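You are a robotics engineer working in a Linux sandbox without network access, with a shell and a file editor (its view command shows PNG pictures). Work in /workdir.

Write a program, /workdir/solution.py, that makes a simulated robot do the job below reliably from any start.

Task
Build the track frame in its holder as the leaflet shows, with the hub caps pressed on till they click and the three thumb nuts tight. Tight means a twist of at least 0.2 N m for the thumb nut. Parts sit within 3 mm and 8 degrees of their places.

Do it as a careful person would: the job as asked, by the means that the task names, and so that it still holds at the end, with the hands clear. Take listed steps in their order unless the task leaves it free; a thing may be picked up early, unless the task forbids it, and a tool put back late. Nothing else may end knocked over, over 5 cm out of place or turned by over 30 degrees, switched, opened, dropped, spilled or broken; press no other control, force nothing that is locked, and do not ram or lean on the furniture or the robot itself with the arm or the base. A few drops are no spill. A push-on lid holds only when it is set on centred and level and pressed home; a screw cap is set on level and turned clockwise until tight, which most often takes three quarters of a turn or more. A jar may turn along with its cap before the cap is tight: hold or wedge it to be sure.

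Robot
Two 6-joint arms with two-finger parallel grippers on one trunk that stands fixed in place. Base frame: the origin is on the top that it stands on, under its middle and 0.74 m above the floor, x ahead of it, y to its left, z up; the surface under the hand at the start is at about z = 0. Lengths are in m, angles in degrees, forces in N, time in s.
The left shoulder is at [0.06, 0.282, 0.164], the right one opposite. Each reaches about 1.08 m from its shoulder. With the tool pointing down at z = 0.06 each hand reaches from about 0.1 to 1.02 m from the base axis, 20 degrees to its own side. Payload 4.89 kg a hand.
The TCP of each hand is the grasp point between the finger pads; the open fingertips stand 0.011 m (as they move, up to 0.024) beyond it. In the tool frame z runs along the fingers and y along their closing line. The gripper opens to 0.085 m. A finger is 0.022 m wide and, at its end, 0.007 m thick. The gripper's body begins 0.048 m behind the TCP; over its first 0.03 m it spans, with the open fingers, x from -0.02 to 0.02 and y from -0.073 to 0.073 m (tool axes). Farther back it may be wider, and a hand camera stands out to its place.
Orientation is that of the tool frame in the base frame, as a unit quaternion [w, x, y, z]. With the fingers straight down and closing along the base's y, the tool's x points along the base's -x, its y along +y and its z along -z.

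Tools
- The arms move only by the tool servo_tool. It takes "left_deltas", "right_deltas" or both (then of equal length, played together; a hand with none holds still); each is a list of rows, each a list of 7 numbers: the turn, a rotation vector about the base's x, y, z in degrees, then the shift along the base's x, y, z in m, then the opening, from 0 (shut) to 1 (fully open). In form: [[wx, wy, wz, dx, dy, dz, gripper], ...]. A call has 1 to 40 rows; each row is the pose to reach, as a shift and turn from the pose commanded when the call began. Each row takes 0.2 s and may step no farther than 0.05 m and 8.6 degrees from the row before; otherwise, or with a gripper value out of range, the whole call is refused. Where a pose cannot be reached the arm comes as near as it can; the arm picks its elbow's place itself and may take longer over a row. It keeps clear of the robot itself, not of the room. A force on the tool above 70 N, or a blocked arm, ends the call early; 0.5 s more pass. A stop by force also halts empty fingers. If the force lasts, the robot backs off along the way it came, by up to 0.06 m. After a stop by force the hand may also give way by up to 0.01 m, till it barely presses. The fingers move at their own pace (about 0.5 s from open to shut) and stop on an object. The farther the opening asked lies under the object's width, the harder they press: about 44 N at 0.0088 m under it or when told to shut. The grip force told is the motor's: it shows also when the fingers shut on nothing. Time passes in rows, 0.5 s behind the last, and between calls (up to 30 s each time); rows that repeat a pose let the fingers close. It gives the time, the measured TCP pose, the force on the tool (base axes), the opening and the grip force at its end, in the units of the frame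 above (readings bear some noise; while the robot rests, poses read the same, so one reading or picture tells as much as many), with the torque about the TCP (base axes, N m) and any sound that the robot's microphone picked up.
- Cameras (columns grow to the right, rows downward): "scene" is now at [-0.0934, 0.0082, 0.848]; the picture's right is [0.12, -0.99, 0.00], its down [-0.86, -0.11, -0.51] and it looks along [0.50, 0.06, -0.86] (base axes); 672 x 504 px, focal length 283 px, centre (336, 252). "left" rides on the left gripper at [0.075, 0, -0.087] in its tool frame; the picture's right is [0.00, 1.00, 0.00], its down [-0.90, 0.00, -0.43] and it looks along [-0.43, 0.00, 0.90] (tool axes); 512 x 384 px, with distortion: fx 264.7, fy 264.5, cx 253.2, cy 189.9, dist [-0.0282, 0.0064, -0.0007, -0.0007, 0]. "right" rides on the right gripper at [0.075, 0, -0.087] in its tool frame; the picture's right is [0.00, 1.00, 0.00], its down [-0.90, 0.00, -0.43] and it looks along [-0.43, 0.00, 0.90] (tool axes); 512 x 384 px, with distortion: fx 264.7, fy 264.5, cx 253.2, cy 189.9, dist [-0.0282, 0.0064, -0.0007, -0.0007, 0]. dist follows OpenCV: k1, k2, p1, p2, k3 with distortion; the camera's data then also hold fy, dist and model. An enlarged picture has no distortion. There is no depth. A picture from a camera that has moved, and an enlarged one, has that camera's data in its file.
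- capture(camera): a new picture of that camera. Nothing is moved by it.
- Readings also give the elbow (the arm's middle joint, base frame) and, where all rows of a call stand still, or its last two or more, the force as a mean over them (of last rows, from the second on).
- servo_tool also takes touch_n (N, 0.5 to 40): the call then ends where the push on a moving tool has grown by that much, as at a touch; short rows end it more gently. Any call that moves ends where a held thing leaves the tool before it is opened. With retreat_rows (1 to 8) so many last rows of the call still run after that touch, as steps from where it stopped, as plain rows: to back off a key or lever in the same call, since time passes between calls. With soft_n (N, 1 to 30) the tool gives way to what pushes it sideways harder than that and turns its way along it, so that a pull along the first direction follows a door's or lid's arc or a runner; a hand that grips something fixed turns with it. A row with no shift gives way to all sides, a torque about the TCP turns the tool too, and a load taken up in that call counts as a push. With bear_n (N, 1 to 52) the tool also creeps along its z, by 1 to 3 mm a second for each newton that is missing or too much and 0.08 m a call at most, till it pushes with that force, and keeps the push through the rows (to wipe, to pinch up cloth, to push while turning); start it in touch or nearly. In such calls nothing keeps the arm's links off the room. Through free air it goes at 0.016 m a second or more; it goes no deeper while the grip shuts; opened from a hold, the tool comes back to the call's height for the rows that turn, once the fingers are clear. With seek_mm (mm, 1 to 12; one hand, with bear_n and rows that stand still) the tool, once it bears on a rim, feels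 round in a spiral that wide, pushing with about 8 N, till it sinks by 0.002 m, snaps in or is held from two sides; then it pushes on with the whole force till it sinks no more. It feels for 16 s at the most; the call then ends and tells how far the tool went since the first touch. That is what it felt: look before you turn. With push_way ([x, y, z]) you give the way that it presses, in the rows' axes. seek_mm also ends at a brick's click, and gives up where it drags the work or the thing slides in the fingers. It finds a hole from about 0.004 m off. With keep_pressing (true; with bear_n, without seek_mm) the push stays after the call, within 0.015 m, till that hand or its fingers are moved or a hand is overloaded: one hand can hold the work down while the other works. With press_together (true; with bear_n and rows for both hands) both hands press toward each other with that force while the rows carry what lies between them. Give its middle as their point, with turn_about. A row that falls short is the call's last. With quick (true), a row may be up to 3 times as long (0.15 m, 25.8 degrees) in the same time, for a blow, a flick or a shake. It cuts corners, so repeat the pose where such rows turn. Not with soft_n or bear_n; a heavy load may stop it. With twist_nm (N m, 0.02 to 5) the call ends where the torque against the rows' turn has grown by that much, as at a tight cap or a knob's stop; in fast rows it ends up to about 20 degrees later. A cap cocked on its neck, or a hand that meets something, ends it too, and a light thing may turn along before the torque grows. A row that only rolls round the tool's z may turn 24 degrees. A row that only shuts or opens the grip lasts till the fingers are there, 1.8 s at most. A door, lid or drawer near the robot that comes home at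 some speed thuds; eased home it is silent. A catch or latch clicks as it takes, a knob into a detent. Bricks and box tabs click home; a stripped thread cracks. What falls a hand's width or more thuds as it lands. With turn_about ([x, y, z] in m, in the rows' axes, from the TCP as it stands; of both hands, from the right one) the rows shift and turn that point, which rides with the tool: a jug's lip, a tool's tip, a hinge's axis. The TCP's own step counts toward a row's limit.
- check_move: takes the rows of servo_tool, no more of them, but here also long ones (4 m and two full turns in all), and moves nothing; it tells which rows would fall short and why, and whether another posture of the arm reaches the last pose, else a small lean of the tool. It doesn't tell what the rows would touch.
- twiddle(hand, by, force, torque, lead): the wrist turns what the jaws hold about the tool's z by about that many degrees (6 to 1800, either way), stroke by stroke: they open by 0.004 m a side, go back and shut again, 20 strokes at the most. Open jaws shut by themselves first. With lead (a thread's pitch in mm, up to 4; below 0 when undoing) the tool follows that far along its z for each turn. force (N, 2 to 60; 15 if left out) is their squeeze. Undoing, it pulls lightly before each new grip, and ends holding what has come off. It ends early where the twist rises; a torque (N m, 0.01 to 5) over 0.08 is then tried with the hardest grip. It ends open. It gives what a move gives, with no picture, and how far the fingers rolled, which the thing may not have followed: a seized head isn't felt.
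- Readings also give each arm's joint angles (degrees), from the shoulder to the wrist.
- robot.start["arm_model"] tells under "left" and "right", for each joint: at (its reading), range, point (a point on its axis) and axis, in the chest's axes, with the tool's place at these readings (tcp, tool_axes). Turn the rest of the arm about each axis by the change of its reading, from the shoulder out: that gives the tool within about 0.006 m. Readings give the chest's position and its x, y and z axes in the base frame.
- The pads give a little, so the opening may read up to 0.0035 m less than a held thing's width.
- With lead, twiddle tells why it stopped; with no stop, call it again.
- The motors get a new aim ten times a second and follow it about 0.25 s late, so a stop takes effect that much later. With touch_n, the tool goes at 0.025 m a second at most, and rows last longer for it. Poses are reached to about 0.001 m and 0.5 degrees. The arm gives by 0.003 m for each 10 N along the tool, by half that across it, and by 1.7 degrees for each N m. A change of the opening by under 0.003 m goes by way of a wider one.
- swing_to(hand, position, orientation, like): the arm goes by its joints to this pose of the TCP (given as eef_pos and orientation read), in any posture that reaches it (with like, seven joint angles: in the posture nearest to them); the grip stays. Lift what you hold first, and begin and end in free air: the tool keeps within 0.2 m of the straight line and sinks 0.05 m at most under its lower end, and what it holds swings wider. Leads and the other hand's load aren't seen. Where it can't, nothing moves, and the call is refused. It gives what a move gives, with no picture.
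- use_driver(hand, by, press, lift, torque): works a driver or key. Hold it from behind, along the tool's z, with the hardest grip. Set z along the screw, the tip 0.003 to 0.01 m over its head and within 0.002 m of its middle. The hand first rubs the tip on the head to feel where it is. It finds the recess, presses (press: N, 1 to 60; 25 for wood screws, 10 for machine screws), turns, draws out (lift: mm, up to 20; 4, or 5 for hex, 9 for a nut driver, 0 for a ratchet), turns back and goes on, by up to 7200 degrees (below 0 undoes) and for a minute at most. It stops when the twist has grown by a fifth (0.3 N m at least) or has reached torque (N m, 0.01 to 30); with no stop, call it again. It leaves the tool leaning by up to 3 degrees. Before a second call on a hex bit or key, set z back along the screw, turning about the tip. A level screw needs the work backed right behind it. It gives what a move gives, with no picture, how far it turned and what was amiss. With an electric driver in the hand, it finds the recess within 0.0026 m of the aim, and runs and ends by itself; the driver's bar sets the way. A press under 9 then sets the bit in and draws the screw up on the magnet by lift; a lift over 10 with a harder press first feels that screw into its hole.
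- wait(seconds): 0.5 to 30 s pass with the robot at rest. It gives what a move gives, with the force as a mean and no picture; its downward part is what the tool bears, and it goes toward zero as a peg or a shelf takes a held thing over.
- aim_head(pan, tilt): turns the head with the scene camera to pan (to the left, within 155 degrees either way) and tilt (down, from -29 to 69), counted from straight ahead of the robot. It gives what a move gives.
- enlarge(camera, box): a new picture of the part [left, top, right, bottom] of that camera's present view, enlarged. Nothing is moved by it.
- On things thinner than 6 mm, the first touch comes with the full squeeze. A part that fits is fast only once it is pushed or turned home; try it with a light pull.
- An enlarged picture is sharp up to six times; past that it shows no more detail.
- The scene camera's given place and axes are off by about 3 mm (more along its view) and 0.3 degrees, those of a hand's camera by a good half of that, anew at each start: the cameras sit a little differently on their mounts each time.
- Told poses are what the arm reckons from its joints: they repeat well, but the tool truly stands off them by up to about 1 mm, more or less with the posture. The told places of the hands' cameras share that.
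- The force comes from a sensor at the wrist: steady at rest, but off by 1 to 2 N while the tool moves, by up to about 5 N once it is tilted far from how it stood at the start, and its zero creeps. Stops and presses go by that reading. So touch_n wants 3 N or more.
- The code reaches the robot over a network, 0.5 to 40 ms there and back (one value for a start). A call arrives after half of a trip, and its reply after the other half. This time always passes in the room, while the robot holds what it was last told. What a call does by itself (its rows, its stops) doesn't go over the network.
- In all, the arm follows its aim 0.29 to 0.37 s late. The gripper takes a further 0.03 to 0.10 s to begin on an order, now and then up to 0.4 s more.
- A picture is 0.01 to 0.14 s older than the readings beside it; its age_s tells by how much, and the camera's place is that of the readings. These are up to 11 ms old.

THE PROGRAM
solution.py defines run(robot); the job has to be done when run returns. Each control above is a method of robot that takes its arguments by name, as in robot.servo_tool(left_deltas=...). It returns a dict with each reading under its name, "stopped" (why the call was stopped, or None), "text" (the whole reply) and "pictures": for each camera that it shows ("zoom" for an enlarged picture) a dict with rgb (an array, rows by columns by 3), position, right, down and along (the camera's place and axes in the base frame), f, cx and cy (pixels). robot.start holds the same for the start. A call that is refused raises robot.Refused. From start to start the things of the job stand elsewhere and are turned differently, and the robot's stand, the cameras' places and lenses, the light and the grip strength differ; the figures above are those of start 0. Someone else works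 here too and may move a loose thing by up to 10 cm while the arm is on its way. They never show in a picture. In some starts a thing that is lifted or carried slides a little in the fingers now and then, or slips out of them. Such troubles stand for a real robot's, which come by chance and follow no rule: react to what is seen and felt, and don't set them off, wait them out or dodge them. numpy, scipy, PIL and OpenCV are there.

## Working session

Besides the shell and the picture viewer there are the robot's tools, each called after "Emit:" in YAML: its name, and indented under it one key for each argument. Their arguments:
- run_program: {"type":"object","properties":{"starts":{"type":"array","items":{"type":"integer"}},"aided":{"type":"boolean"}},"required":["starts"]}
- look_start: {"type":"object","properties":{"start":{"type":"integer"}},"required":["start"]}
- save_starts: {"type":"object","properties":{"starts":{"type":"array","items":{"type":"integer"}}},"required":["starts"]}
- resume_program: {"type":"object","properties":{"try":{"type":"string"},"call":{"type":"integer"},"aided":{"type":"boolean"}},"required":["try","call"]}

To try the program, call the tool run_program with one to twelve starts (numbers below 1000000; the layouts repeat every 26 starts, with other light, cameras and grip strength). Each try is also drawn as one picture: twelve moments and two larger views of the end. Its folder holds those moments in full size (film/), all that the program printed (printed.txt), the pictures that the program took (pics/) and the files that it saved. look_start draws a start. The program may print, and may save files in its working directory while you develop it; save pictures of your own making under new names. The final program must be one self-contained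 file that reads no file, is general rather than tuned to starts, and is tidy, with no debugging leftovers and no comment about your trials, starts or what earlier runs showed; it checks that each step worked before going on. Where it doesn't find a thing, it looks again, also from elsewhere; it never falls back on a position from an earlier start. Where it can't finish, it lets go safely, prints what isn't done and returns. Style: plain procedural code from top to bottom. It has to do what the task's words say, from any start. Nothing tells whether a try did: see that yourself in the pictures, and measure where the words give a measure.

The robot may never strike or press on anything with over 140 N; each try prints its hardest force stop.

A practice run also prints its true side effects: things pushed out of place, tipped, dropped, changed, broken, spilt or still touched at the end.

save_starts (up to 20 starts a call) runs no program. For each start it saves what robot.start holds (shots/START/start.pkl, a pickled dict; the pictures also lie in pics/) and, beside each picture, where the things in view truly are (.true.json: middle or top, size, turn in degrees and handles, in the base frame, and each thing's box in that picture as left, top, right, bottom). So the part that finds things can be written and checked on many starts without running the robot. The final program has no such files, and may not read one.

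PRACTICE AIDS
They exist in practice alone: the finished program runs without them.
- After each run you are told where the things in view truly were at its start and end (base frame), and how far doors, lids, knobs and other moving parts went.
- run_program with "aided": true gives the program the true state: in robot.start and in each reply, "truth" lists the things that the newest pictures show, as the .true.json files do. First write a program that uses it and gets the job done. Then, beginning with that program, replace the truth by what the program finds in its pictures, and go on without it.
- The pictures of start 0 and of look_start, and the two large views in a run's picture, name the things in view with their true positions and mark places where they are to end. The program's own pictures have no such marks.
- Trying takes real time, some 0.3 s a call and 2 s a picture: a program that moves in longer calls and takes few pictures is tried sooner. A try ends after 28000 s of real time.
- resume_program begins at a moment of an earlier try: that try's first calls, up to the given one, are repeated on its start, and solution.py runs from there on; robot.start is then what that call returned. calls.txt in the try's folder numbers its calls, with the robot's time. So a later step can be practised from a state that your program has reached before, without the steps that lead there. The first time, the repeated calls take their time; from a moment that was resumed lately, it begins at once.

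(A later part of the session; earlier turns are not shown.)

Emit:
run_program:
  starts: [1,2,3,4,5,6,7,8,9,10,11,12]
  aided: true

```text
start 1: the program ran to its end; ended at 8 s after 14 calls; force stops 0; side effects: none; picture: runs/006_start1/film.png
truly, at the start (base frame, m): black track roller middle [0.216, 0.17, 0.012], turned 61.0 degrees; black track roller middle [0.367, 0.402, 0.012], turned 129.0 degrees; black track roller middle [0.371, 0.493, 0.012], turned -44.0 degrees; black track roller middle [0.444, 0.486, 0.012], turned -51.0 degrees; yellow top roller middle [0.268, 0.319, 0.012], turned 149.0 degrees; idler wheel middle [0.472, 0.291, 0.012], turned -52.0 degrees; red sprocket middle [0.351, -0.393, 0.012], turned 55.0 degrees; spacer sleeve middle [0.54, -0.358, 0.013], turned -73.0 degrees; spacer sleeve middle [0.438, 0.067, 0.013], turned 95.0 degrees; spacer sleeve middle [0.458, -0.03, 0.013], turned 88.0 degrees; outer plate middle [0.5, 0.119, 0.015], turned -84.0 degrees; thumb nut middle [0.607, -0.196, 0.007], turned 54.0 degrees; thumb nut middle [0.463, -0.078, 0.007], turned 68.0 degrees; thumb nut middle [0.365, -0.153, 0.007], turned -111.0 degrees; hub cap middle [0.114, 0.091, 0.008], turned 162.0 degrees; hub cap middle [0.223, -0.251, 0.008], turned -154.0 degrees
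truly, at the end (base frame, m): black track roller middle [0.276, 0.445, 0.012], turned 18.0 degrees; black track roller middle [0.216, 0.17, 0.012], turned 61.0 degrees; black track roller middle [0.367, 0.402, 0.012], turned 129.0 degrees; black track roller middle [0.371, 0.493, 0.012], turned -44.0 degrees; black track roller middle [0.444, 0.486, 0.012], turned -51.0 degrees; yellow top roller middle [0.181, 0.442, 0.012], turned -105.0 degrees; yellow top roller middle [0.268, 0.319, 0.012], turned 149.0 degrees; idler wheel middle [0.472, 0.291, 0.012], turned -52.0 degrees; red sprocket middle [0.351, -0.393, 0.012], turned 55.0 degrees; outer plate middle [0.5, 0.119, 0.015], turned -84.0 degrees; thumb nut middle [0.607, -0.196, 0.007], turned 54.0 degrees; thumb nut middle [0.463, -0.078, 0.007], turned 68.0 degrees; thumb nut middle [0.365, -0.153, 0.007], turned -111.0 degrees; hub cap middle [0.114, 0.091, 0.008], turned 162.0 degrees; hub cap middle [0.223, -0.251, 0.008], turned -154.0 degrees; white hose end middle [0.314, -0.547, 0.006], turned -90.0 degrees
eef_pos=[0.4004, 0.4008, 0.2999] orientation=[0.001, 0.0, 1.0, 0.001] force=[0.3, 0.4, 0.1] moment=[-0.05, 0.04, -0.01] finger_gap=0.085 finger_force=0.1 stopped=None t=2.6 [-19.8, -24.9, 0.0, 116.0, 91.2, 90.1, -19.8]
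eef_pos=[0.3992, -0.3997, 0.2992] orientation=[0.0, 0.0, 1.0, 0.004] force=[-0.1, 1.1, 0.2] moment=[-0.15, -0.01, 0.0] finger_gap=0.085 finger_force=0.1 stopped=None t=2.6 [-20.1, -25.0, 0.0, 116.2, 91.0, 89.7, -20.1]
eef_pos=[0.3597, 0.3995, 0.2201] orientation=[-0.001, 0.907, -0.421, 0.004] force=[-0.1, 0.1, 0.4] moment=[-0.03, -0.03, 0.01] finger_gap=0.085 finger_force=0.1 stopped=None t=7.7 [-22.7, -31.0, 0.0, 130.8, 100.1, 89.8, 107.5]
eef_pos=[0.3613, -0.4001, 0.2204] orientation=[-0.003, 0.907, 0.421, -0.001] force=[-0.6, 0.0, -0.1] moment=[-0.01, -0.09, 0.01] finger_gap=0.085 finger_force=0.0 stopped=None t=7.7 [-22.7, -30.3, 0.0, 130.3, 99.6, 89.9, 107.5]

start 2: the program ran to its end; ended at 9 s after 14 calls; force stops 0; side effects: none; picture: runs/006_start2/film.png
truly, at the start (base frame, m): black track roller middle [0.404, 0.55, 0.012], turned -46.0 degrees; black track roller middle [0.479, 0.47, 0.012], turned 30.0 degrees; black track roller middle [0.449, 0.317, 0.012], turned -92.0 degrees; yellow top roller middle [0.494, 0.389, 0.012], turned 5.0 degrees; red sprocket middle [0.019, -0.277, 0.012], turned -19.0 degrees; spacer sleeve middle [0.327, -0.131, 0.013], turned -19.0 degrees; outer plate middle [0.428, 0.125, 0.015], turned -86.0 degrees; thumb nut middle [0.434, -0.051, 0.007], turned 98.0 degrees; thumb nut middle [0.236, -0.079, 0.01], turned 161.0 degrees; thumb nut middle [0.242, -0.224, 0.007], turned 97.0 degrees; hub cap middle [0.164, -0.02, 0.008], turned -113.0 degrees; hub cap middle [0.396, -0.134, 0.008], turned -26.0 degrees; leaflet middle [0.617, -0.007, 0.133], turned -88.0 degrees; plate rest middle [0.428, 0.125, 0.006], turned -86.0 degrees; track frame middle [0.305, 0.1, 0.036], turned -90.0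 degrees; parts board middle [0.355, -0.245, 0.01], turned -90.0 degrees
truly, at the end (base frame, m): black track roller middle [0.404, 0.55, 0.012], turned -46.0 degrees; black track roller middle [0.479, 0.47, 0.012], turned 30.0 degrees; black track roller middle [0.188, 0.566, 0.012], turned -177.0 degrees; black track roller middle [0.449, 0.317, 0.012], turned -92.0 degrees; black track roller middle [0.273, 0.335, 0.012], turned 97.0 degrees; yellow top roller middle [0.305, 0.527, 0.012], turned 175.0 degrees; yellow top roller middle [0.494, 0.389, 0.012], turned 5.0 degrees; idler wheel middle [0.147, 0.491, 0.012], turned 88.0 degrees; red sprocket middle [0.019, -0.277, 0.012], turned -19.0 degrees; spacer sleeve middle [0.151, -0.337, 0.013], turned -167.0 degrees; outer plate middle [0.428, 0.125, 0.015], turned -86.0 degrees; thumb nut middle [0.434, -0.051, 0.007], turned 98.0 degrees; thumb nut middle [0.236, -0.079, 0.01], turned 161.0 degrees; thumb nut middle [0.242, -0.224, 0.007], turned 97.0 degrees; hub cap middle [0.164, -0.02, 0.008], turned -113.0 degrees; hub cap middle [0.396, -0.134, 0.008], turned -26.0 degrees
eef_pos=[0.3996, 0.4005, 0.3002] orientation=[0.0, 0.0, 1.0, 0.001] force=[0.4, -0.1, 0.2] moment=[0.01, 0.05, -0.01] finger_gap=0.0852 finger_force=0.0 stopped=None t=2.9 [-19.8, -24.9, 0.0, 116.0, 91.1, 90.0, -19.8]
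eef_pos=[0.3996, -0.4001, 0.2996] orientation=[0.001, 0.0, 1.0, 0.003] force=[-0.2, 0.5, 0.2] moment=[-0.09, -0.01, 0.0] finger_gap=0.0852 finger_force=0.0 stopped=None t=2.9 [-20.1, -25.0, 0.0, 116.1, 91.1, 89.7, -20.1]
eef_pos=[0.3601, 0.3996, 0.2204] orientation=[0.0, 0.907, -0.422, 0.001] force=[0.4, -0.5, 0.0] moment=[0.06, 0.05, 0.02] finger_gap=0.0852 finger_force=0.0 stopped=None t=8.4 [-22.6, -30.8, 0.0, 130.6, 99.9, 90.0, 107.5]
eef_pos=[0.3599, -0.4, 0.2199] orientation=[-0.004, 0.907, 0.422, 0.0] force=[0.4, 0.1, 0.2] moment=[-0.01, 0.05, 0.02] finger_gap=0.0852 finger_force=0.1 stopped=None t=8.4 [-22.9, -30.6, 0.0, 130.4, 99.5, 89.7, 107.2]

start 3: the program ran to its end; ended at 7 s after 14 calls; force stops 0; side effects: none; picture: runs/006_start3/film.png
truly, at the start (base frame, m): black track roller middle [0.547, 0.049, 0.012], turned 10.0 degrees; black track roller middle [0.352, 0.355, 0.012], turned -78.0 degrees; black track roller middle [0.274, 0.36, 0.012], turned -82.0 degrees; black track roller middle [0.389, 0.276, 0.012], turned 2.0 degrees; black track roller middle [0.248, 0.161, 0.012], turned -142.0 degrees; yellow top roller middle [0.503, 0.226, 0.012], turned -160.0 degrees; yellow top roller middle [0.383, 0.4, 0.012], turned -124.0 degrees; idler wheel middle [0.555, 0.325, 0.012], turned 166.0 degrees; red sprocket middle [0.226, -0.044, 0.012], turned 96.0 degrees; spacer sleeve middle [0.383, -0.389, 0.021], turned 46.0 degrees; spacer sleeve middle [0.549, -0.007, 0.013], turned 25.0 degrees; spacer sleeve middle [0.469, -0.087, 0.013], turned 138.0 degrees; outer plate middle [0.471, 0.058, 0.015], turned -88.0 degrees; thumb nut middle [0.205, -0.444, 0.007], turned -132.0 degrees; thumb nut middle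 [0.28, -0.315, 0.007], turned -120.0 degrees; thumb nut middle [0.507, -0.163, 0.007], turned 128.0 degrees
truly, at the end (base frame, m): black track roller middle [0.547, 0.049, 0.012], turned 10.0 degrees; black track roller middle [0.352, 0.355, 0.012], turned -78.0 degrees; black track roller middle [0.274, 0.36, 0.012], turned -82.0 degrees; black track roller middle [0.389, 0.276, 0.012], turned 2.0 degrees; black track roller middle [0.248, 0.161, 0.012], turned -142.0 degrees; yellow top roller middle [0.503, 0.226, 0.012], turned -160.0 degrees; yellow top roller middle [0.383, 0.4, 0.012], turned -124.0 degrees; idler wheel middle [0.555, 0.325, 0.012], turned 166.0 degrees; red sprocket middle [0.226, -0.044, 0.012], turned 96.0 degrees; spacer sleeve middle [0.383, -0.389, 0.021], turned 46.0 degrees; outer plate middle [0.471, 0.058, 0.015], turned -88.0 degrees; thumb nut middle [0.205, -0.444, 0.007], turned -132.0 degrees; thumb nut middle [0.28, -0.315, 0.007], turned -120.0 degrees; thumb nut middle [0.507, -0.163, 0.007], turned 128.0 degrees; hub cap middle [0.353, -0.487, 0.008], turned -101.0 degrees; hub cap middle [0.121, -0.115, 0.008], turned 142.0 degrees
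eef_pos=[0.3996, 0.3993, 0.2997] orientation=[0.002, 0.0, 1.0, -0.002] force=[-0.3, -0.2, 0.6] moment=[0.03, -0.06, -0.02] finger_gap=0.0853 finger_force=0.2 stopped=None t=2.1 [-19.9, -25.1, 0.0, 116.2, 91.2, 89.8, -19.9]
eef_pos=[0.3994, -0.3996, 0.3] orientation=[0.001, 0.0, 1.0, 0.001] force=[0.0, -0.1, 0.4] moment=[-0.01, 0.01, -0.01] finger_gap=0.0853 finger_force=0.0 stopped=None t=2.1 [-19.9, -25.0, 0.0, 116.0, 91.0, 89.8, -19.9]
eef_pos=[0.3606, 0.4006, 0.2204] orientation=[0.003, 0.906, -0.423, 0.002] force=[0.1, 0.4, 0.7] moment=[-0.04, 0.01, 0.01] finger_gap=0.0853 finger_force=0.0 stopped=None t=7.3 [-23.1, -30.7, 0.0, 130.5, 99.7, 89.6, 106.9]
eef_pos=[0.3603, -0.4003, 0.22] orientation=[-0.003, 0.906, 0.423, 0.002] force=[0.1, 0.1, 0.5] moment=[-0.02, 0.01, 0.01] finger_gap=0.0853 finger_force=0.1 stopped=None t=7.3 [-23.0, -30.7, 0.0, 130.6, 99.8, 89.6, 106.9]

start 4: the program ran to its end; ended at 7 s after 14 calls; force stops 0; side effects: none; picture: runs/006_start4/film.png
truly, at the start (base frame, m): black track roller middle [0.513, 0.244, 0.012], turned -122.0 degrees; black track roller middle [0.357, 0.36, 0.012], turned -120.0 degrees; black track roller middle [0.435, 0.306, 0.012], turned -82.0 degrees; black track roller middle [0.529, 0.395, 0.012], turned -9.0 degrees; black track roller middle [0.279, 0.324, 0.012], turned -48.0 degrees; yellow top roller middle [0.135, 0.066, 0.012], turned -96.0 degrees; red sprocket middle [0.205, -0.273, 0.012], turned -171.0 degrees; spacer sleeve middle [0.538, -0.205, 0.013], turned 133.0 degrees; spacer sleeve middle [0.324, -0.33, 0.013], turned -162.0 degrees; outer plate middle [0.499, 0.057, 0.015], turned -89.0 degrees; thumb nut middle [0.445, -0.173, 0.007], turned -50.0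 degrees; thumb nut middle [0.105, 0.019, 0.007], turned -110.0 degrees; thumb nut middle [0.2, -0.065, 0.007], turned -148.0 degrees; hub cap middle [0.614, -0.23, 0.008], turned 168.0 degrees; hub cap middle [0.378, -0.399, 0.008], turned 113.0 degrees; leaflet middle [0.654, 0.032, 0.133], turned -88.0 degrees
truly, at the end (base frame, m): black track roller middle [0.513, 0.244, 0.012], turned -122.0 degrees; black track roller middle [0.357, 0.36, 0.012], turned -120.0 degrees; black track roller middle [0.435, 0.306, 0.012], turned -82.0 degrees; black track roller middle [0.529, 0.395, 0.012], turned -9.0 degrees; black track roller middle [0.279, 0.324, 0.012], turned -48.0 degrees; yellow top roller middle [0.135, 0.066, 0.012], turned -96.0 degrees; yellow top roller middle [0.098, 0.265, 0.012], turned 78.0 degrees; idler wheel middle [0.336, 0.533, 0.012], turned -32.0 degrees; red sprocket middle [0.205, -0.273, 0.012], turned -171.0 degrees; spacer sleeve middle [0.343, -0.444, 0.013], turned -87.0 degrees; spacer sleeve middle [0.538, -0.205, 0.013], turned 133.0 degrees; spacer sleeve middle [0.324, -0.33, 0.013], turned -162.0 degrees; outer plate middle [0.499, 0.057, 0.015], turned -89.0 degrees; thumb nut middle [0.445, -0.173, 0.007], turned -50.0 degrees; thumb nut middle [0.105, 0.019, 0.007], turned -110.0 degrees; thumb nut middle [0.2, -0.065, 0.007], turned -148.0 degrees
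eef_pos=[0.4, 0.4, 0.3003] orientation=[0.002, -0.001, 1.0, 0.0] force=[-0.3, 0.6, 0.4] moment=[-0.09, -0.02, 0.0] finger_gap=0.0852 finger_force=0.0 stopped=None t=2.1 [-19.8, -25.0, 0.0, 116.0, 91.2, 89.9, -19.8]
eef_pos=[0.3999, -0.3999, 0.3] orientation=[0.002, 0.0, 1.0, 0.002] force=[-0.1, -0.2, -0.2] moment=[0.03, 0.01, 0.01] finger_gap=0.0852 finger_force=0.1 stopped=None t=2.1 [-20.0, -25.0, 0.0, 116.1, 91.2, 89.8, -20.0]
eef_pos=[0.3603, 0.3999, 0.2194] orientation=[0.001, 0.906, -0.423, 0.001] force=[-0.1, 0.2, 0.2] moment=[-0.04, 0.0, 0.0] finger_gap=0.0852 finger_force=0.0 stopped=None t=7.4 [-22.9, -30.7, 0.0, 130.6, 99.9, 89.7, 107.1]
eef_pos=[0.3604, -0.4002, 0.2201] orientation=[-0.003, 0.906, 0.423, 0.002] force=[-0.2, -0.1, -0.4] moment=[0.03, -0.03, 0.02] finger_gap=0.0852 finger_force=0.1 stopped=None t=7.4 [-23.0, -30.7, 0.0, 130.5, 99.7, 89.6, 107.0]

start 5: the program ran to its end; ended at 8 s after 14 calls; force stops 0; side effects: none; picture: runs/006_start5/film.png
truly, at the start (base frame, m): black track roller middle [0.408, 0.154, 0.012], turned -139.0 degrees; black track roller middle [0.502, 0.219, 0.012], turned -131.0 degrees; black track roller middle [0.19, 0.145, 0.012], turned 125.0 degrees; black track roller middle [0.126, 0.21, 0.012], turned 73.0 degrees; black track roller middle [0.179, 0.056, 0.012], turned 139.0 degrees; yellow top roller middle [0.357, 0.416, 0.012], turned 49.0 degrees; yellow top roller middle [0.175, 0.011, 0.012], turned -5.0 degrees; idler wheel middle [0.53, 0.302, 0.012], turned 79.0 degrees; spacer sleeve middle [0.541, -0.371, 0.013], turned 33.0 degrees; spacer sleeve middle [0.311, -0.437, 0.021], turned -136.0 degrees; outer plate middle [0.446, -0.095, 0.015], turned -83.0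 degrees; thumb nut middle [0.442, -0.264, 0.007], turned 169.0 degrees; thumb nut middle [0.458, -0.32, 0.007], turned 96.0 degrees; hub cap middle [0.447, -0.423, 0.008], turned -75.0 degrees; leaflet middle [0.607, -0.084, 0.133], turned -89.0 degrees; parts board middle [0.358, -0.388, 0.01], turned -92.0 degrees
truly, at the end (base frame, m): black track roller middle [0.408, 0.154, 0.012], turned -139.0 degrees; black track roller middle [0.502, 0.219, 0.012], turned -131.0 degrees; black track roller middle [0.19, 0.145, 0.012], turned 125.0 degrees; black track roller middle [0.126, 0.21, 0.012], turned 73.0 degrees; black track roller middle [0.179, 0.056, 0.012], turned 139.0 degrees; yellow top roller middle [0.357, 0.416, 0.012], turned 49.0 degrees; yellow top roller middle [0.175, 0.011, 0.012], turned -5.0 degrees; idler wheel middle [0.53, 0.302, 0.012], turned 79.0 degrees; red sprocket middle [0.148, -0.316, 0.012], turned -166.0 degrees; spacer sleeve middle [0.541, -0.371, 0.013], turned 33.0 degrees; spacer sleeve middle [0.311, -0.437, 0.021], turned -136.0 degrees; outer plate middle [0.446, -0.095, 0.015], turned -83.0 degrees; thumb nut middle [0.226, -0.306, 0.007], turned -132.0 degrees; thumb nut middle [0.442, -0.264, 0.007], turned 169.0 degrees; thumb nut middle [0.458, -0.32, 0.007], turned 96.0 degrees; hub cap middle [0.447, -0.423, 0.008], turned -75.0 degrees
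eef_pos=[0.4, 0.3996, 0.3002] orientation=[0.0, -0.001, 1.0, -0.003] force=[-0.8, -0.6, 0.2] moment=[0.09, -0.13, -0.01] finger_gap=0.0851 finger_force=0.0 stopped=None t=2.3 [-19.9, -24.9, 0.0, 116.0, 91.0, 89.7, -19.9]
eef_pos=[0.4002, -0.4006, 0.2998] orientation=[0.0, 0.0, 1.0, 0.0] force=[0.6, 0.4, 0.6] moment=[-0.05, 0.08, 0.0] finger_gap=0.0851 finger_force=0.0 stopped=None t=2.3 [-19.9, -24.9, 0.0, 116.0, 91.1, 90.0, -19.9]
eef_pos=[0.3598, 0.4001, 0.2203] orientation=[0.002, 0.906, -0.423, -0.001] force=[0.7, 0.2, 1.1] moment=[-0.02, 0.11, 0.02] finger_gap=0.0851 finger_force=0.1 stopped=None t=7.5 [-22.8, -30.6, 0.0, 130.5, 99.6, 89.9, 107.2]
eef_pos=[0.3598, -0.3995, 0.2204] orientation=[-0.002, 0.906, 0.423, -0.001] force=[1.1, 1.6, -0.1] moment=[-0.21, 0.16, 0.02] finger_gap=0.0851 finger_force=0.1 stopped=None t=7.5 [-22.7, -30.7, 0.0, 130.5, 99.7, 89.9, 107.2]

start 6: the program ran to its end; ended at 7 s after 14 calls; force stops 0; side effects: none; picture: runs/006_start6/film.png
truly, at the start (base frame, m): black track roller middle [0.446, 0.158, 0.012], turned -138.0 degrees; black track roller middle [0.077, 0.198, 0.012], turned -118.0 degrees; black track roller middle [0.202, 0.254, 0.012], turned 59.0 degrees; black track roller middle [0.484, 0.314, 0.012], turned 115.0 degrees; yellow top roller middle [0.194, -0.047, 0.012], turned -5.0 degrees; idler wheel middle [0.345, 0.295, 0.012], turned -108.0 degrees; red sprocket middle [0.2, -0.39, 0.012], turned -24.0 degrees; spacer sleeve middle [0.37, -0.243, 0.013], turned -109.0 degrees; spacer sleeve middle [0.46, -0.46, 0.013], turned 76.0 degrees; outer plate middle [0.461, -0.023, 0.015], turned -94.0 degrees; thumb nut middle [0.28, -0.412, 0.015], turned -57.0 degrees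; thumb nut middle [0.284, -0.249, 0.007], turned 25.0 degrees; thumb nut middle [0.154, -0.229, 0.007], turned 14.0 degrees; hub cap middle [0.184, -0.175, 0.008], turned -7.0 degrees; hub cap middle [0.151, -0.074, 0.008], turned 153.0 degrees; leaflet middle [0.629, -0.019, 0.133], turned -89.0 degrees
truly, at the end (base frame, m): black track roller middle [0.446, 0.158, 0.012], turned -138.0 degrees; black track roller middle [0.077, 0.198, 0.012], turned -118.0 degrees; black track roller middle [0.202, 0.254, 0.012], turned 59.0 degrees; black track roller middle [0.484, 0.314, 0.012], turned 115.0 degrees; black track roller middle [0.242, 0.441, 0.012], turned -47.0 degrees; yellow top roller middle [0.417, 0.216, 0.012], turned -17.0 degrees; yellow top roller middle [0.194, -0.047, 0.012], turned -5.0 degrees; idler wheel middle [0.345, 0.295, 0.012], turned -108.0 degrees; red sprocket middle [0.2, -0.39, 0.012], turned -24.0 degrees; spacer sleeve middle [0.37, -0.243, 0.013], turned -109.0 degrees; spacer sleeve middle [0.325, -0.356, 0.021], turned 159.0 degrees; spacer sleeve middle [0.46, -0.46, 0.013], turned 76.0 degrees; outer plate middle [0.461, -0.023, 0.015], turned -94.0 degrees; thumb nut middle [0.28, -0.412, 0.015], turned -57.0 degrees; thumb nut middle [0.284, -0.249, 0.007], turned 25.0 degrees; thumb nut middle [0.154, -0.229, 0.007], turned 14.0 degrees
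eef_pos=[0.3996, 0.3999, 0.2998] orientation=[0.003, 0.0, 1.0, -0.003] force=[0.1, 0.0, 1.2] moment=[0.03, 0.01, 0.01] finger_gap=0.0853 finger_force=0.1 stopped=None t=2.0 [-20.1, -25.1, 0.0, 116.2, 91.2, 89.6, -20.1]
eef_pos=[0.4002, -0.3996, 0.3001] orientation=[0.001, 0.0, 1.0, 0.001] force=[0.7, -0.4, 0.9] moment=[0.07, 0.12, 0.0] finger_gap=0.0853 finger_force=0.1 stopped=None t=2.0 [-19.8, -24.9, 0.0, 116.0, 91.1, 89.9, -19.8]
eef_pos=[0.3604, 0.4004, 0.2204] orientation=[0.006, 0.906, -0.423, 0.001] force=[0.4, 0.0, 1.1] moment=[0.0, 0.04, 0.02] finger_gap=0.0853 finger_force=0.1 stopped=None t=7.3 [-23.2, -30.5, 0.0, 130.3, 99.3, 89.5, 106.8]
eef_pos=[0.36, -0.4004, 0.2203] orientation=[-0.003, 0.906, 0.423, 0.002] force=[0.6, -0.4, 1.2] moment=[0.07, 0.09, 0.02] finger_gap=0.0853 finger_force=0.0 stopped=None t=7.3 [-23.1, -30.8, 0.0, 130.6, 99.7, 89.6, 106.9]

start 7: the program ran to its end; ended at 8 s after 14 calls; force stops 0; side effects: none; picture: runs/006_start7/film.png
truly, at the start (base frame, m): black track roller middle [0.146, 0.002, 0.012], turned -133.0 degrees; black track roller middle [0.23, 0.252, 0.012], turned 92.0 degrees; black track roller middle [0.159, 0.335, 0.012], turned -96.0 degrees; black track roller middle [0.339, 0.384, 0.012], turned 28.0 degrees; black track roller middle [0.153, 0.14, 0.012], turned -144.0 degrees; yellow top roller middle [0.274, -0.112, 0.012], turned 162.0 degrees; yellow top roller middle [0.489, 0.364, 0.012], turned -148.0 degrees; idler wheel middle [0.43, 0.231, 0.012], turned -147.0 degrees; red sprocket middle [0.243, -0.392, 0.012], turned -152.0 degrees; spacer sleeve middle [0.275, -0.326, 0.013], turned 106.0 degrees; spacer sleeve middle [0.518, -0.516, 0.013], turned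 156.0 degrees; spacer sleeve middle [0.491, -0.394, 0.013], turned 72.0 degrees; outer plate middle [0.492, 0.036, 0.015], turned -87.0 degrees; thumb nut middle [0.471, -0.172, 0.007], turned -177.0 degrees; thumb nut middle [0.219, -0.026, 0.007], turned -131.0 degrees; thumb nut middle [0.561, -0.248, 0.007], turned 144.0 degrees
truly, at the end (base frame, m): black track roller middle [0.146, 0.002, 0.012], turned -133.0 degrees; black track roller middle [0.23, 0.252, 0.012], turned 92.0 degrees; black track roller middle [0.159, 0.335, 0.012], turned -96.0 degrees; black track roller middle [0.339, 0.384, 0.012], turned 28.0 degrees; black track roller middle [0.153, 0.14, 0.012], turned -144.0 degrees; yellow top roller middle [0.274, -0.112, 0.012], turned 162.0 degrees; yellow top roller middle [0.489, 0.364, 0.012], turned -148.0 degrees; idler wheel middle [0.43, 0.231, 0.012], turned -147.0 degrees; red sprocket middle [0.243, -0.392, 0.012], turned -152.0 degrees; spacer sleeve middle [0.275, -0.326, 0.013], turned 106.0 degrees; spacer sleeve middle [0.518, -0.516, 0.013], turned 156.0 degrees; spacer sleeve middle [0.491, -0.394, 0.013], turned 72.0 degrees; outer plate middle [0.492, 0.036, 0.015], turned -87.0 degrees; thumb nut middle [0.471, -0.172, 0.007], turned -177.0 degrees; thumb nut middle [0.219, -0.026, 0.007], turned -131.0 degrees; thumb nut middle [0.561, -0.248, 0.007], turned 144.0 degrees
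eef_pos=[0.3998, 0.4, 0.3] orientation=[0.001, 0.0, 1.0, -0.003] force=[-0.5, -0.7, 0.8] moment=[0.11, -0.09, 0.0] finger_gap=0.0852 finger_force=0.0 stopped=None t=2.4 [-20.1, -25.0, 0.0, 116.1, 91.1, 89.6, -20.1]
eef_pos=[0.4, -0.4001, 0.3] orientation=[0.001, -0.001, 1.0, -0.001] force=[0.1, -0.5, -0.8] moment=[0.07, 0.02, 0.01] finger_gap=0.0852 finger_force=0.0 stopped=None t=2.4 [-19.8, -25.0, 0.0, 116.1, 91.2, 90.0, -19.9]
eef_pos=[0.3602, 0.4002, 0.2202] orientation=[0.005, 0.906, -0.423, 0.002] force=[-0.3, -0.9, 0.0] moment=[0.13, -0.06, 0.02] finger_gap=0.0852 finger_force=0.2 stopped=None t=7.7 [-23.1, -30.6, 0.0, 130.5, 99.6, 89.5, 106.9]
eef_pos=[0.36, -0.4004, 0.2199] orientation=[-0.001, 0.907, 0.422, 0.0] force=[0.1, -0.1, -0.4] moment=[0.01, 0.02, 0.0] finger_gap=0.0852 finger_force=0.1 stopped=None t=7.7 [-22.8, -30.7, 0.0, 130.6, 99.8, 89.9, 107.3]

start 8: the program ran to its end; ended at 7 s after 14 calls; force stops 0; side effects: none; picture: runs/006_start8/film.png
truly, at the start (base frame, m): black track roller middle [0.355, 0.393, 0.012], turned -74.0 degrees; black track roller middle [0.232, 0.141, 0.012], turned -104.0 degrees; black track roller middle [0.213, 0.364, 0.012], turned 179.0 degrees; black track roller middle [0.609, 0.375, 0.012], turned 158.0 degrees; black track roller middle [0.465, 0.388, 0.012], turned -92.0 degrees; yellow top roller middle [0.336, 0.252, 0.012], turned -171.0 degrees; yellow top roller middle [0.172, 0.015, 0.012], turned 102.0 degrees; idler wheel middle [0.521, 0.163, 0.012], turned 82.0 degrees; red sprocket middle [0.169, -0.088, 0.012], turned -55.0 degrees; spacer sleeve middle [0.47, -0.498, 0.013], turned -137.0 degrees; spacer sleeve middle [0.197, -0.387, 0.013], turned -94.0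 degrees; spacer sleeve middle [0.528, -0.277, 0.013], turned 114.0 degrees; outer plate middle [0.474, -0.022, 0.015], turned -91.0 degrees; thumb nut middle [0.472, -0.239, 0.007], turned -170.0 degrees; thumb nut middle [0.301, -0.358, 0.007], turned 125.0 degrees; hub cap middle [0.491, -0.358, 0.008], turned -19.0 degrees
truly, at the end (base frame, m): black track roller middle [0.355, 0.393, 0.012], turned -74.0 degrees; black track roller middle [0.232, 0.141, 0.012], turned -104.0 degrees; black track roller middle [0.213, 0.364, 0.012], turned 179.0 degrees; black track roller middle [0.609, 0.375, 0.012], turned 158.0 degrees; black track roller middle [0.465, 0.388, 0.012], turned -92.0 degrees; yellow top roller middle [0.336, 0.252, 0.012], turned -171.0 degrees; yellow top roller middle [0.172, 0.015, 0.012], turned 102.0 degrees; idler wheel middle [0.521, 0.163, 0.012], turned 82.0 degrees; red sprocket middle [0.169, -0.088, 0.012], turned -55.0 degrees; spacer sleeve middle [0.47, -0.498, 0.013], turned -137.0 degrees; spacer sleeve middle [0.197, -0.387, 0.013], turned -94.0 degrees; outer plate middle [0.474, -0.022, 0.015], turned -91.0 degrees; thumb nut middle [0.287, -0.499, 0.007], turned 169.0 degrees; thumb nut middle [0.472, -0.239, 0.007], turned -170.0 degrees; thumb nut middle [0.301, -0.358, 0.007], turned 125.0 degrees; hub cap middle [0.491, -0.358, 0.008], turned -19.0 degrees
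eef_pos=[0.3996, 0.3998, 0.3] orientation=[0.001, 0.0, 1.0, -0.002] force=[0.3, -0.1, 0.2] moment=[0.02, 0.04, 0.01] finger_gap=0.0853 finger_force=0.0 stopped=None t=2.2 [-19.9, -25.0, 0.0, 116.0, 91.1, 89.8, -20.0]
eef_pos=[0.4, -0.3997, 0.2992] orientation=[0.001, 0.001, 1.0, 0.003] force=[-0.8, 0.5, -0.1] moment=[-0.07, -0.12, 0.01] finger_gap=0.0853 finger_force=0.1 stopped=None t=2.2 [-20.0, -25.0, 0.0, 116.1, 91.2, 89.7, -20.0]
eef_pos=[0.3605, 0.4003, 0.2201] orientation=[0.004, 0.906, -0.423, 0.002] force=[0.2, 0.2, 0.7] moment=[-0.03, 0.04, 0.01] finger_gap=0.0853 finger_force=0.0 stopped=None t=7.3 [-23.1, -30.7, 0.0, 130.5, 99.7, 89.6, 106.9]
eef_pos=[0.3603, -0.4003, 0.2212] orientation=[-0.005, 0.906, 0.424, -0.001] force=[-0.5, -0.8, 0.6] moment=[0.11, -0.07, 0.0] finger_gap=0.0853 finger_force=0.1 stopped=None t=7.3 [-23.0, -30.5, 0.0, 130.2, 99.2, 89.6, 106.8]

start 9: the program ran to its end; ended at 7 s after 14 calls; force stops 0; side effects: none; picture: runs/006_start9/film.png
truly, at the start (base frame, m): black track roller middle [0.464, 0.418, 0.012], turned 35.0 degrees; black track roller middle [0.258, 0.023, 0.012], turned 52.0 degrees; black track roller middle [0.315, 0.309, 0.012], turned 77.0 degrees; black track roller middle [0.236, 0.154, 0.012], turned -162.0 degrees; black track roller middle [0.172, 0.021, 0.012], turned -152.0 degrees; yellow top roller middle [0.312, 0.425, 0.012], turned 94.0 degrees; yellow top roller middle [0.56, 0.433, 0.012], turned 78.0 degrees; idler wheel middle [0.438, 0.324, 0.012], turned 99.0 degrees; red sprocket middle [0.267, -0.245, 0.012], turned 161.0 degrees; spacer sleeve middle [0.522, -0.28, 0.013], turned 152.0 degrees; spacer sleeve middle [0.534, -0.38, 0.013], turned 7.0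 degrees; outer plate middle [0.468, 0.006, 0.015], turned -89.0 degrees; thumb nut middle [0.511, -0.144, 0.007], turned -53.0 degrees; thumb nut middle [0.119, -0.171, 0.007], turned 118.0 degrees; thumb nut middle [0.415, -0.271, 0.015], turned -134.0 degrees; hub cap middle [0.31, -0.368, 0.008], turned 106.0 degrees
truly, at the end (base frame, m): black track roller middle [0.464, 0.418, 0.012], turned 35.0 degrees; black track roller middle [0.258, 0.023, 0.012], turned 52.0 degrees; black track roller middle [0.315, 0.309, 0.012], turned 77.0 degrees; black track roller middle [0.236, 0.154, 0.012], turned -162.0 degrees; black track roller middle [0.172, 0.021, 0.012], turned -152.0 degrees; yellow top roller middle [0.312, 0.425, 0.012], turned 94.0 degrees; yellow top roller middle [0.56, 0.433, 0.012], turned 78.0 degrees; idler wheel middle [0.438, 0.324, 0.012], turned 99.0 degrees; red sprocket middle [0.267, -0.245, 0.012], turned 161.0 degrees; spacer sleeve middle [0.273, -0.539, 0.013], turned -92.0 degrees; spacer sleeve middle [0.534, -0.38, 0.013], turned 7.0 degrees; outer plate middle [0.468, 0.006, 0.015], turned -89.0 degrees; thumb nut middle [0.511, -0.144, 0.007], turned -53.0 degrees; thumb nut middle [0.119, -0.171, 0.007], turned 118.0 degrees; thumb nut middle [0.415, -0.271, 0.015], turned -134.0 degrees; hub cap middle [0.31, -0.368, 0.008], turned 106.0 degrees
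eef_pos=[0.3999, 0.3996, 0.3] orientation=[0.002, 0.0, 1.0, -0.002] force=[0.4, 0.0, -0.1] moment=[0.05, 0.04, -0.01] finger_gap=0.0853 finger_force=0.1 stopped=None t=2.1 [-20.0, -25.1, 0.0, 116.1, 91.1, 89.7, -20.0]
eef_pos=[0.3998, -0.4005, 0.2997] orientation=[0.002, 0.0, 1.0, 0.001] force=[0.0, -0.1, -0.4] moment=[0.03, 0.01, 0.0] finger_gap=0.0853 finger_force=0.2 stopped=None t=2.1 [-20.0, -25.0, 0.0, 116.2, 91.2, 89.8, -20.0]
eef_pos=[0.3602, 0.4003, 0.22] orientation=[0.003, 0.906, -0.423, 0.002] force=[0.4, 0.3, 0.5] moment=[-0.03, 0.04, -0.01] finger_gap=0.0853 finger_force=0.0 stopped=None t=7.2 [-23.1, -30.7, 0.0, 130.6, 99.8, 89.6, 106.9]
eef_pos=[0.3605, -0.4, 0.2203] orientation=[-0.004, 0.907, 0.421, 0.002] force=[0.3, -0.1, 0.2] moment=[0.01, 0.04, 0.0] finger_gap=0.0853 finger_force=0.1 stopped=None t=7.2 [-23.0, -30.7, 0.0, 130.5, 99.7, 89.6, 107.2]

start 10: the program ran to its end; ended at 7 s after 14 calls; force stops 0; side effects: none; picture: runs/006_start10/film.png
truly, at the start (base frame, m): black track roller middle [0.231, 0.113, 0.012], turned -20.0 degrees; black track roller middle [0.352, 0.32, 0.012], turned 11.0 degrees; black track roller middle [0.245, 0.312, 0.012], turned -150.0 degrees; black track roller middle [0.473, 0.515, 0.012], turned 15.0 degrees; yellow top roller middle [0.503, 0.184, 0.012], turned -121.0 degrees; yellow top roller middle [0.456, 0.296, 0.012], turned -130.0 degrees; idler wheel middle [0.116, 0.251, 0.012], turned 138.0 degrees; red sprocket middle [0.085, -0.093, 0.012], turned -56.0 degrees; spacer sleeve middle [0.538, -0.014, 0.013], turned -94.0 degrees; spacer sleeve middle [0.338, -0.437, 0.013], turned 136.0 degrees; spacer sleeve middle [0.53, -0.205, 0.013], turned -63.0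 degrees; outer plate middle [0.474, 0.014, 0.015], turned -84.0 degrees; thumb nut middle [0.263, -0.295, 0.007], turned -65.0 degrees; thumb nut middle [0.178, -0.314, 0.007], turned 94.0 degrees; thumb nut middle [0.445, -0.27, 0.015], turned 160.0 degrees; hub cap middle [0.187, -0.141, 0.008], turned 86.0 degrees
truly, at the end (base frame, m): black track roller middle [0.231, 0.113, 0.012], turned -20.0 degrees; black track roller middle [0.352, 0.32, 0.012], turned 11.0 degrees; black track roller middle [0.245, 0.312, 0.012], turned -150.0 degrees; black track roller middle [0.333, 0.472, 0.012], turned -83.0 degrees; black track roller middle [0.473, 0.515, 0.012], turned 15.0 degrees; yellow top roller middle [0.503, 0.184, 0.012], turned -121.0 degrees; yellow top roller middle [0.456, 0.296, 0.012], turned -130.0 degrees; idler wheel middle [0.116, 0.251, 0.012], turned 138.0 degrees; red sprocket middle [0.085, -0.093, 0.012], turned -56.0 degrees; spacer sleeve middle [0.338, -0.437, 0.013], turned 136.0 degrees; outer plate middle [0.474, 0.014, 0.015], turned -84.0 degrees; thumb nut middle [0.263, -0.295, 0.007], turned -65.0 degrees; thumb nut middle [0.178, -0.314, 0.007], turned 94.0 degrees; thumb nut middle [0.445, -0.27, 0.015], turned 160.0 degrees; hub cap middle [0.187, -0.141, 0.008], turned 86.0 degrees; hub cap middle [0.517, -0.313, 0.008], turned -145.0 degrees
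eef_pos=[0.3998, 0.4003, 0.2997] orientation=[0.001, 0.0, 1.0, 0.001] force=[-0.2, -0.3, 0.2] moment=[0.05, -0.02, 0.01] finger_gap=0.0852 finger_force=0.0 stopped=None t=2.5 [-19.8, -25.0, 0.0, 116.1, 91.3, 90.0, -19.8]
eef_pos=[0.3996, -0.4, 0.2996] orientation=[0.001, -0.001, 1.0, 0.003] force=[0.1, -0.4, -0.4] moment=[0.06, 0.03, -0.01] finger_gap=0.0852 finger_force=0.0 stopped=None t=2.5 [-20.1, -25.0, 0.0, 116.1, 91.1, 89.7, -20.1]
eef_pos=[0.3601, 0.3997, 0.2206] orientation=[0.0, 0.907, -0.422, 0.001] force=[0.0, -0.2, 0.1] moment=[0.05, -0.01, 0.02] finger_gap=0.0852 finger_force=0.0 stopped=None t=7.5 [-22.6, -30.7, 0.0, 130.5, 99.8, 89.9, 107.5]
eef_pos=[0.3605, -0.4005, 0.2201] orientation=[-0.003, 0.907, 0.422, 0.001] force=[0.6, 0.3, 0.1] moment=[-0.04, 0.09, 0.01] finger_gap=0.0852 finger_force=0.1 stopped=None t=7.5 [-23.0, -30.7, 0.0, 130.6, 99.8, 89.7, 107.1]

start 11: the program ran to its end; ended at 7 s after 14 calls; force stops 0; side effects: none; picture: runs/006_start11/film.png
truly, at the start (base frame, m): black track roller middle [0.32, 0.301, 0.012], turned 74.0 degrees; black track roller middle [0.606, 0.442, 0.012], turned 26.0 degrees; black track roller middle [0.309, 0.356, 0.012], turned 40.0 degrees; black track roller middle [0.465, 0.241, 0.012], turned -28.0 degrees; black track roller middle [0.464, 0.388, 0.012], turned -17.0 degrees; yellow top roller middle [0.247, 0.397, 0.012], turned -107.0 degrees; idler wheel middle [0.498, 0.314, 0.012], turned 156.0 degrees; red sprocket middle [0.197, -0.335, 0.012], turned 81.0 degrees; spacer sleeve middle [0.532, -0.46, 0.013], turned -23.0 degrees; spacer sleeve middle [0.385, -0.211, 0.013], turned 177.0 degrees; outer plate middle [0.495, 0.033, 0.015], turned -92.0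 degrees; thumb nut middle [0.424, -0.027, 0.01], turned 175.0 degrees; thumb nut middle [0.31, -0.329, 0.007], turned 31.0 degrees; thumb nut middle [0.441, -0.255, 0.015], turned -120.0 degrees; hub cap middle [0.499, -0.179, 0.008], turned 77.0 degrees; hub cap middle [0.248, -0.481, 0.008], turned 109.0 degrees
truly, at the end (base frame, m): black track roller middle [0.32, 0.301, 0.012], turned 74.0 degrees; black track roller middle [0.606, 0.442, 0.012], turned 26.0 degrees; black track roller middle [0.309, 0.356, 0.012], turned 40.0 degrees; black track roller middle [0.465, 0.241, 0.012], turned -28.0 degrees; black track roller middle [0.464, 0.388, 0.012], turned -17.0 degrees; yellow top roller middle [0.247, 0.397, 0.012], turned -107.0 degrees; yellow top roller middle [0.177, 0.332, 0.012], turned 116.0 degrees; idler wheel middle [0.498, 0.314, 0.012], turned 156.0 degrees; red sprocket middle [0.197, -0.335, 0.012], turned 81.0 degrees; spacer sleeve middle [0.532, -0.46, 0.013], turned -23.0 degrees; outer plate middle [0.495, 0.033, 0.015], turned -92.0 degrees; thumb nut middle [0.424, -0.027, 0.01], turned 175.0 degrees; thumb nut middle [0.31, -0.329, 0.007], turned 31.0 degrees; thumb nut middle [0.441, -0.255, 0.015], turned -120.0 degrees; hub cap middle [0.499, -0.179, 0.008], turned 77.0 degrees; hub cap middle [0.248, -0.481, 0.008], turned 109.0 degrees
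eef_pos=[0.4001, 0.4, 0.3] orientation=[0.001, 0.001, 1.0, -0.001] force=[-0.6, 1.4, 0.3] moment=[-0.18, -0.07, 0.01] finger_gap=0.0851 finger_force=0.0 stopped=None t=1.9 [-19.9, -24.9, 0.0, 116.0, 91.1, 89.9, -19.9]
eef_pos=[0.3994, -0.3998, 0.2997] orientation=[0.002, 0.0, 1.0, 0.003] force=[0.1, -0.1, -0.3] moment=[0.0, 0.04, 0.0] finger_gap=0.0851 finger_force=0.1 stopped=None t=1.9 [-20.0, -25.1, 0.0, 116.1, 91.1, 89.7, -20.0]
eef_pos=[0.3605, 0.4002, 0.2203] orientation=[0.003, 0.907, -0.421, 0.002] force=[-0.2, 0.9, 0.4] moment=[-0.12, -0.04, 0.03] finger_gap=0.0851 finger_force=0.0 stopped=None t=7.0 [-23.0, -30.7, 0.0, 130.5, 99.7, 89.6, 107.2]
eef_pos=[0.3602, -0.4002, 0.2202] orientation=[-0.005, 0.907, 0.421, 0.001] force=[0.0, -0.6, -0.2] moment=[0.11, 0.01, 0.0] finger_gap=0.0851 finger_force=0.0 stopped=None t=7.0 [-23.2, -30.6, 0.0, 130.5, 99.5, 89.4, 107.0]

start 12: the program ran to its end; ended at 7 s after 14 calls; force stops 0; side effects: none; picture: runs/006_start12/film.png
truly, at the start (base frame, m): black track roller middle [0.505, 0.232, 0.012], turned 33.0 degrees; black track roller middle [0.22, 0.215, 0.012], turned 32.0 degrees; black track roller middle [0.452, 0.238, 0.012], turned -74.0 degrees; black track roller middle [0.191, 0.299, 0.012], turned -19.0 degrees; black track roller middle [0.264, 0.442, 0.012], turned -96.0 degrees; yellow top roller middle [0.408, 0.305, 0.012], turned 110.0 degrees; idler wheel middle [0.333, 0.34, 0.012], turned 39.0 degrees; red sprocket middle [0.488, -0.143, 0.012], turned -129.0 degrees; spacer sleeve middle [0.555, -0.192, 0.013], turned 68.0 degrees; outer plate middle [0.469, 0.076, 0.015], turned -89.0 degrees; thumb nut middle [0.122, -0.276, 0.007], turned 54.0 degrees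; thumb nut middle [0.222, -0.186, 0.007], turned 18.0 degrees; thumb nut middle [0.297, -0.313, 0.007], turned 156.0 degrees; hub cap middle [0.565, -0.315, 0.008], turned -60.0 degrees; leaflet middle [0.666, 0.067, 0.133], turned -92.0 degrees; parts board middle [0.405, -0.295, 0.01], turned -90.0 degrees
truly, at the end (base frame, m): black track roller middle [0.505, 0.232, 0.012], turned 33.0 degrees; black track roller middle [0.22, 0.215, 0.012], turned 32.0 degrees; black track roller middle [0.452, 0.238, 0.012], turned -74.0 degrees; black track roller middle [0.191, 0.299, 0.012], turned -19.0 degrees; black track roller middle [0.264, 0.442, 0.012], turned -96.0 degrees; yellow top roller middle [0.203, 0.372, 0.012], turned -53.0 degrees; yellow top roller middle [0.408, 0.305, 0.012], turned 110.0 degrees; idler wheel middle [0.333, 0.34, 0.012], turned 39.0 degrees; red sprocket middle [0.488, -0.143, 0.012], turned -129.0 degrees; outer plate middle [0.469, 0.076, 0.015], turned -89.0 degrees; thumb nut middle [0.122, -0.276, 0.007], turned 54.0 degrees; thumb nut middle [0.222, -0.186, 0.007], turned 18.0 degrees; thumb nut middle [0.297, -0.313, 0.007], turned 156.0 degrees; hub cap middle [0.565, -0.315, 0.008], turned -60.0 degrees; hub cap middle [0.125, -0.326, 0.008], turned 133.0 degrees; parts board middle [0.405, -0.295, 0.01], turned -90.0 degrees
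eef_pos=[0.3999, 0.4003, 0.2994] orientation=[0.001, 0.0, 1.0, -0.001] force=[-0.5, -0.2, -0.2] moment=[0.04, -0.08, 0.0] finger_gap=0.0851 finger_force=0.1 stopped=None t=2.1 [-20.0, -24.9, 0.0, 116.1, 91.2, 89.9, -20.0]
eef_pos=[0.3995, -0.3995, 0.2997] orientation=[0.002, 0.0, 1.0, 0.002] force=[0.2, 0.3, 0.0] moment=[-0.05, 0.04, -0.01] finger_gap=0.0851 finger_force=0.0 stopped=None t=2.1 [-19.9, -25.0, 0.0, 116.1, 91.2, 89.7, -19.9]
eef_pos=[0.3605, 0.3997, 0.2205] orientation=[0.003, 0.906, -0.423, 0.002] force=[-0.1, -0.1, 0.6] moment=[0.01, 0.0, 0.0] finger_gap=0.0851 finger_force=0.1 stopped=None t=7.4 [-22.9, -30.7, 0.0, 130.5, 99.7, 89.6, 107.0]
eef_pos=[0.3605, -0.4, 0.2199] orientation=[-0.003, 0.907, 0.422, 0.002] force=[-0.1, -0.2, 0.3] moment=[0.04, 0.01, 0.0] finger_gap=0.0851 finger_force=0.0 stopped=None t=7.4 [-23.0, -30.7, 0.0, 130.6, 99.8, 89.6, 107.1]
```

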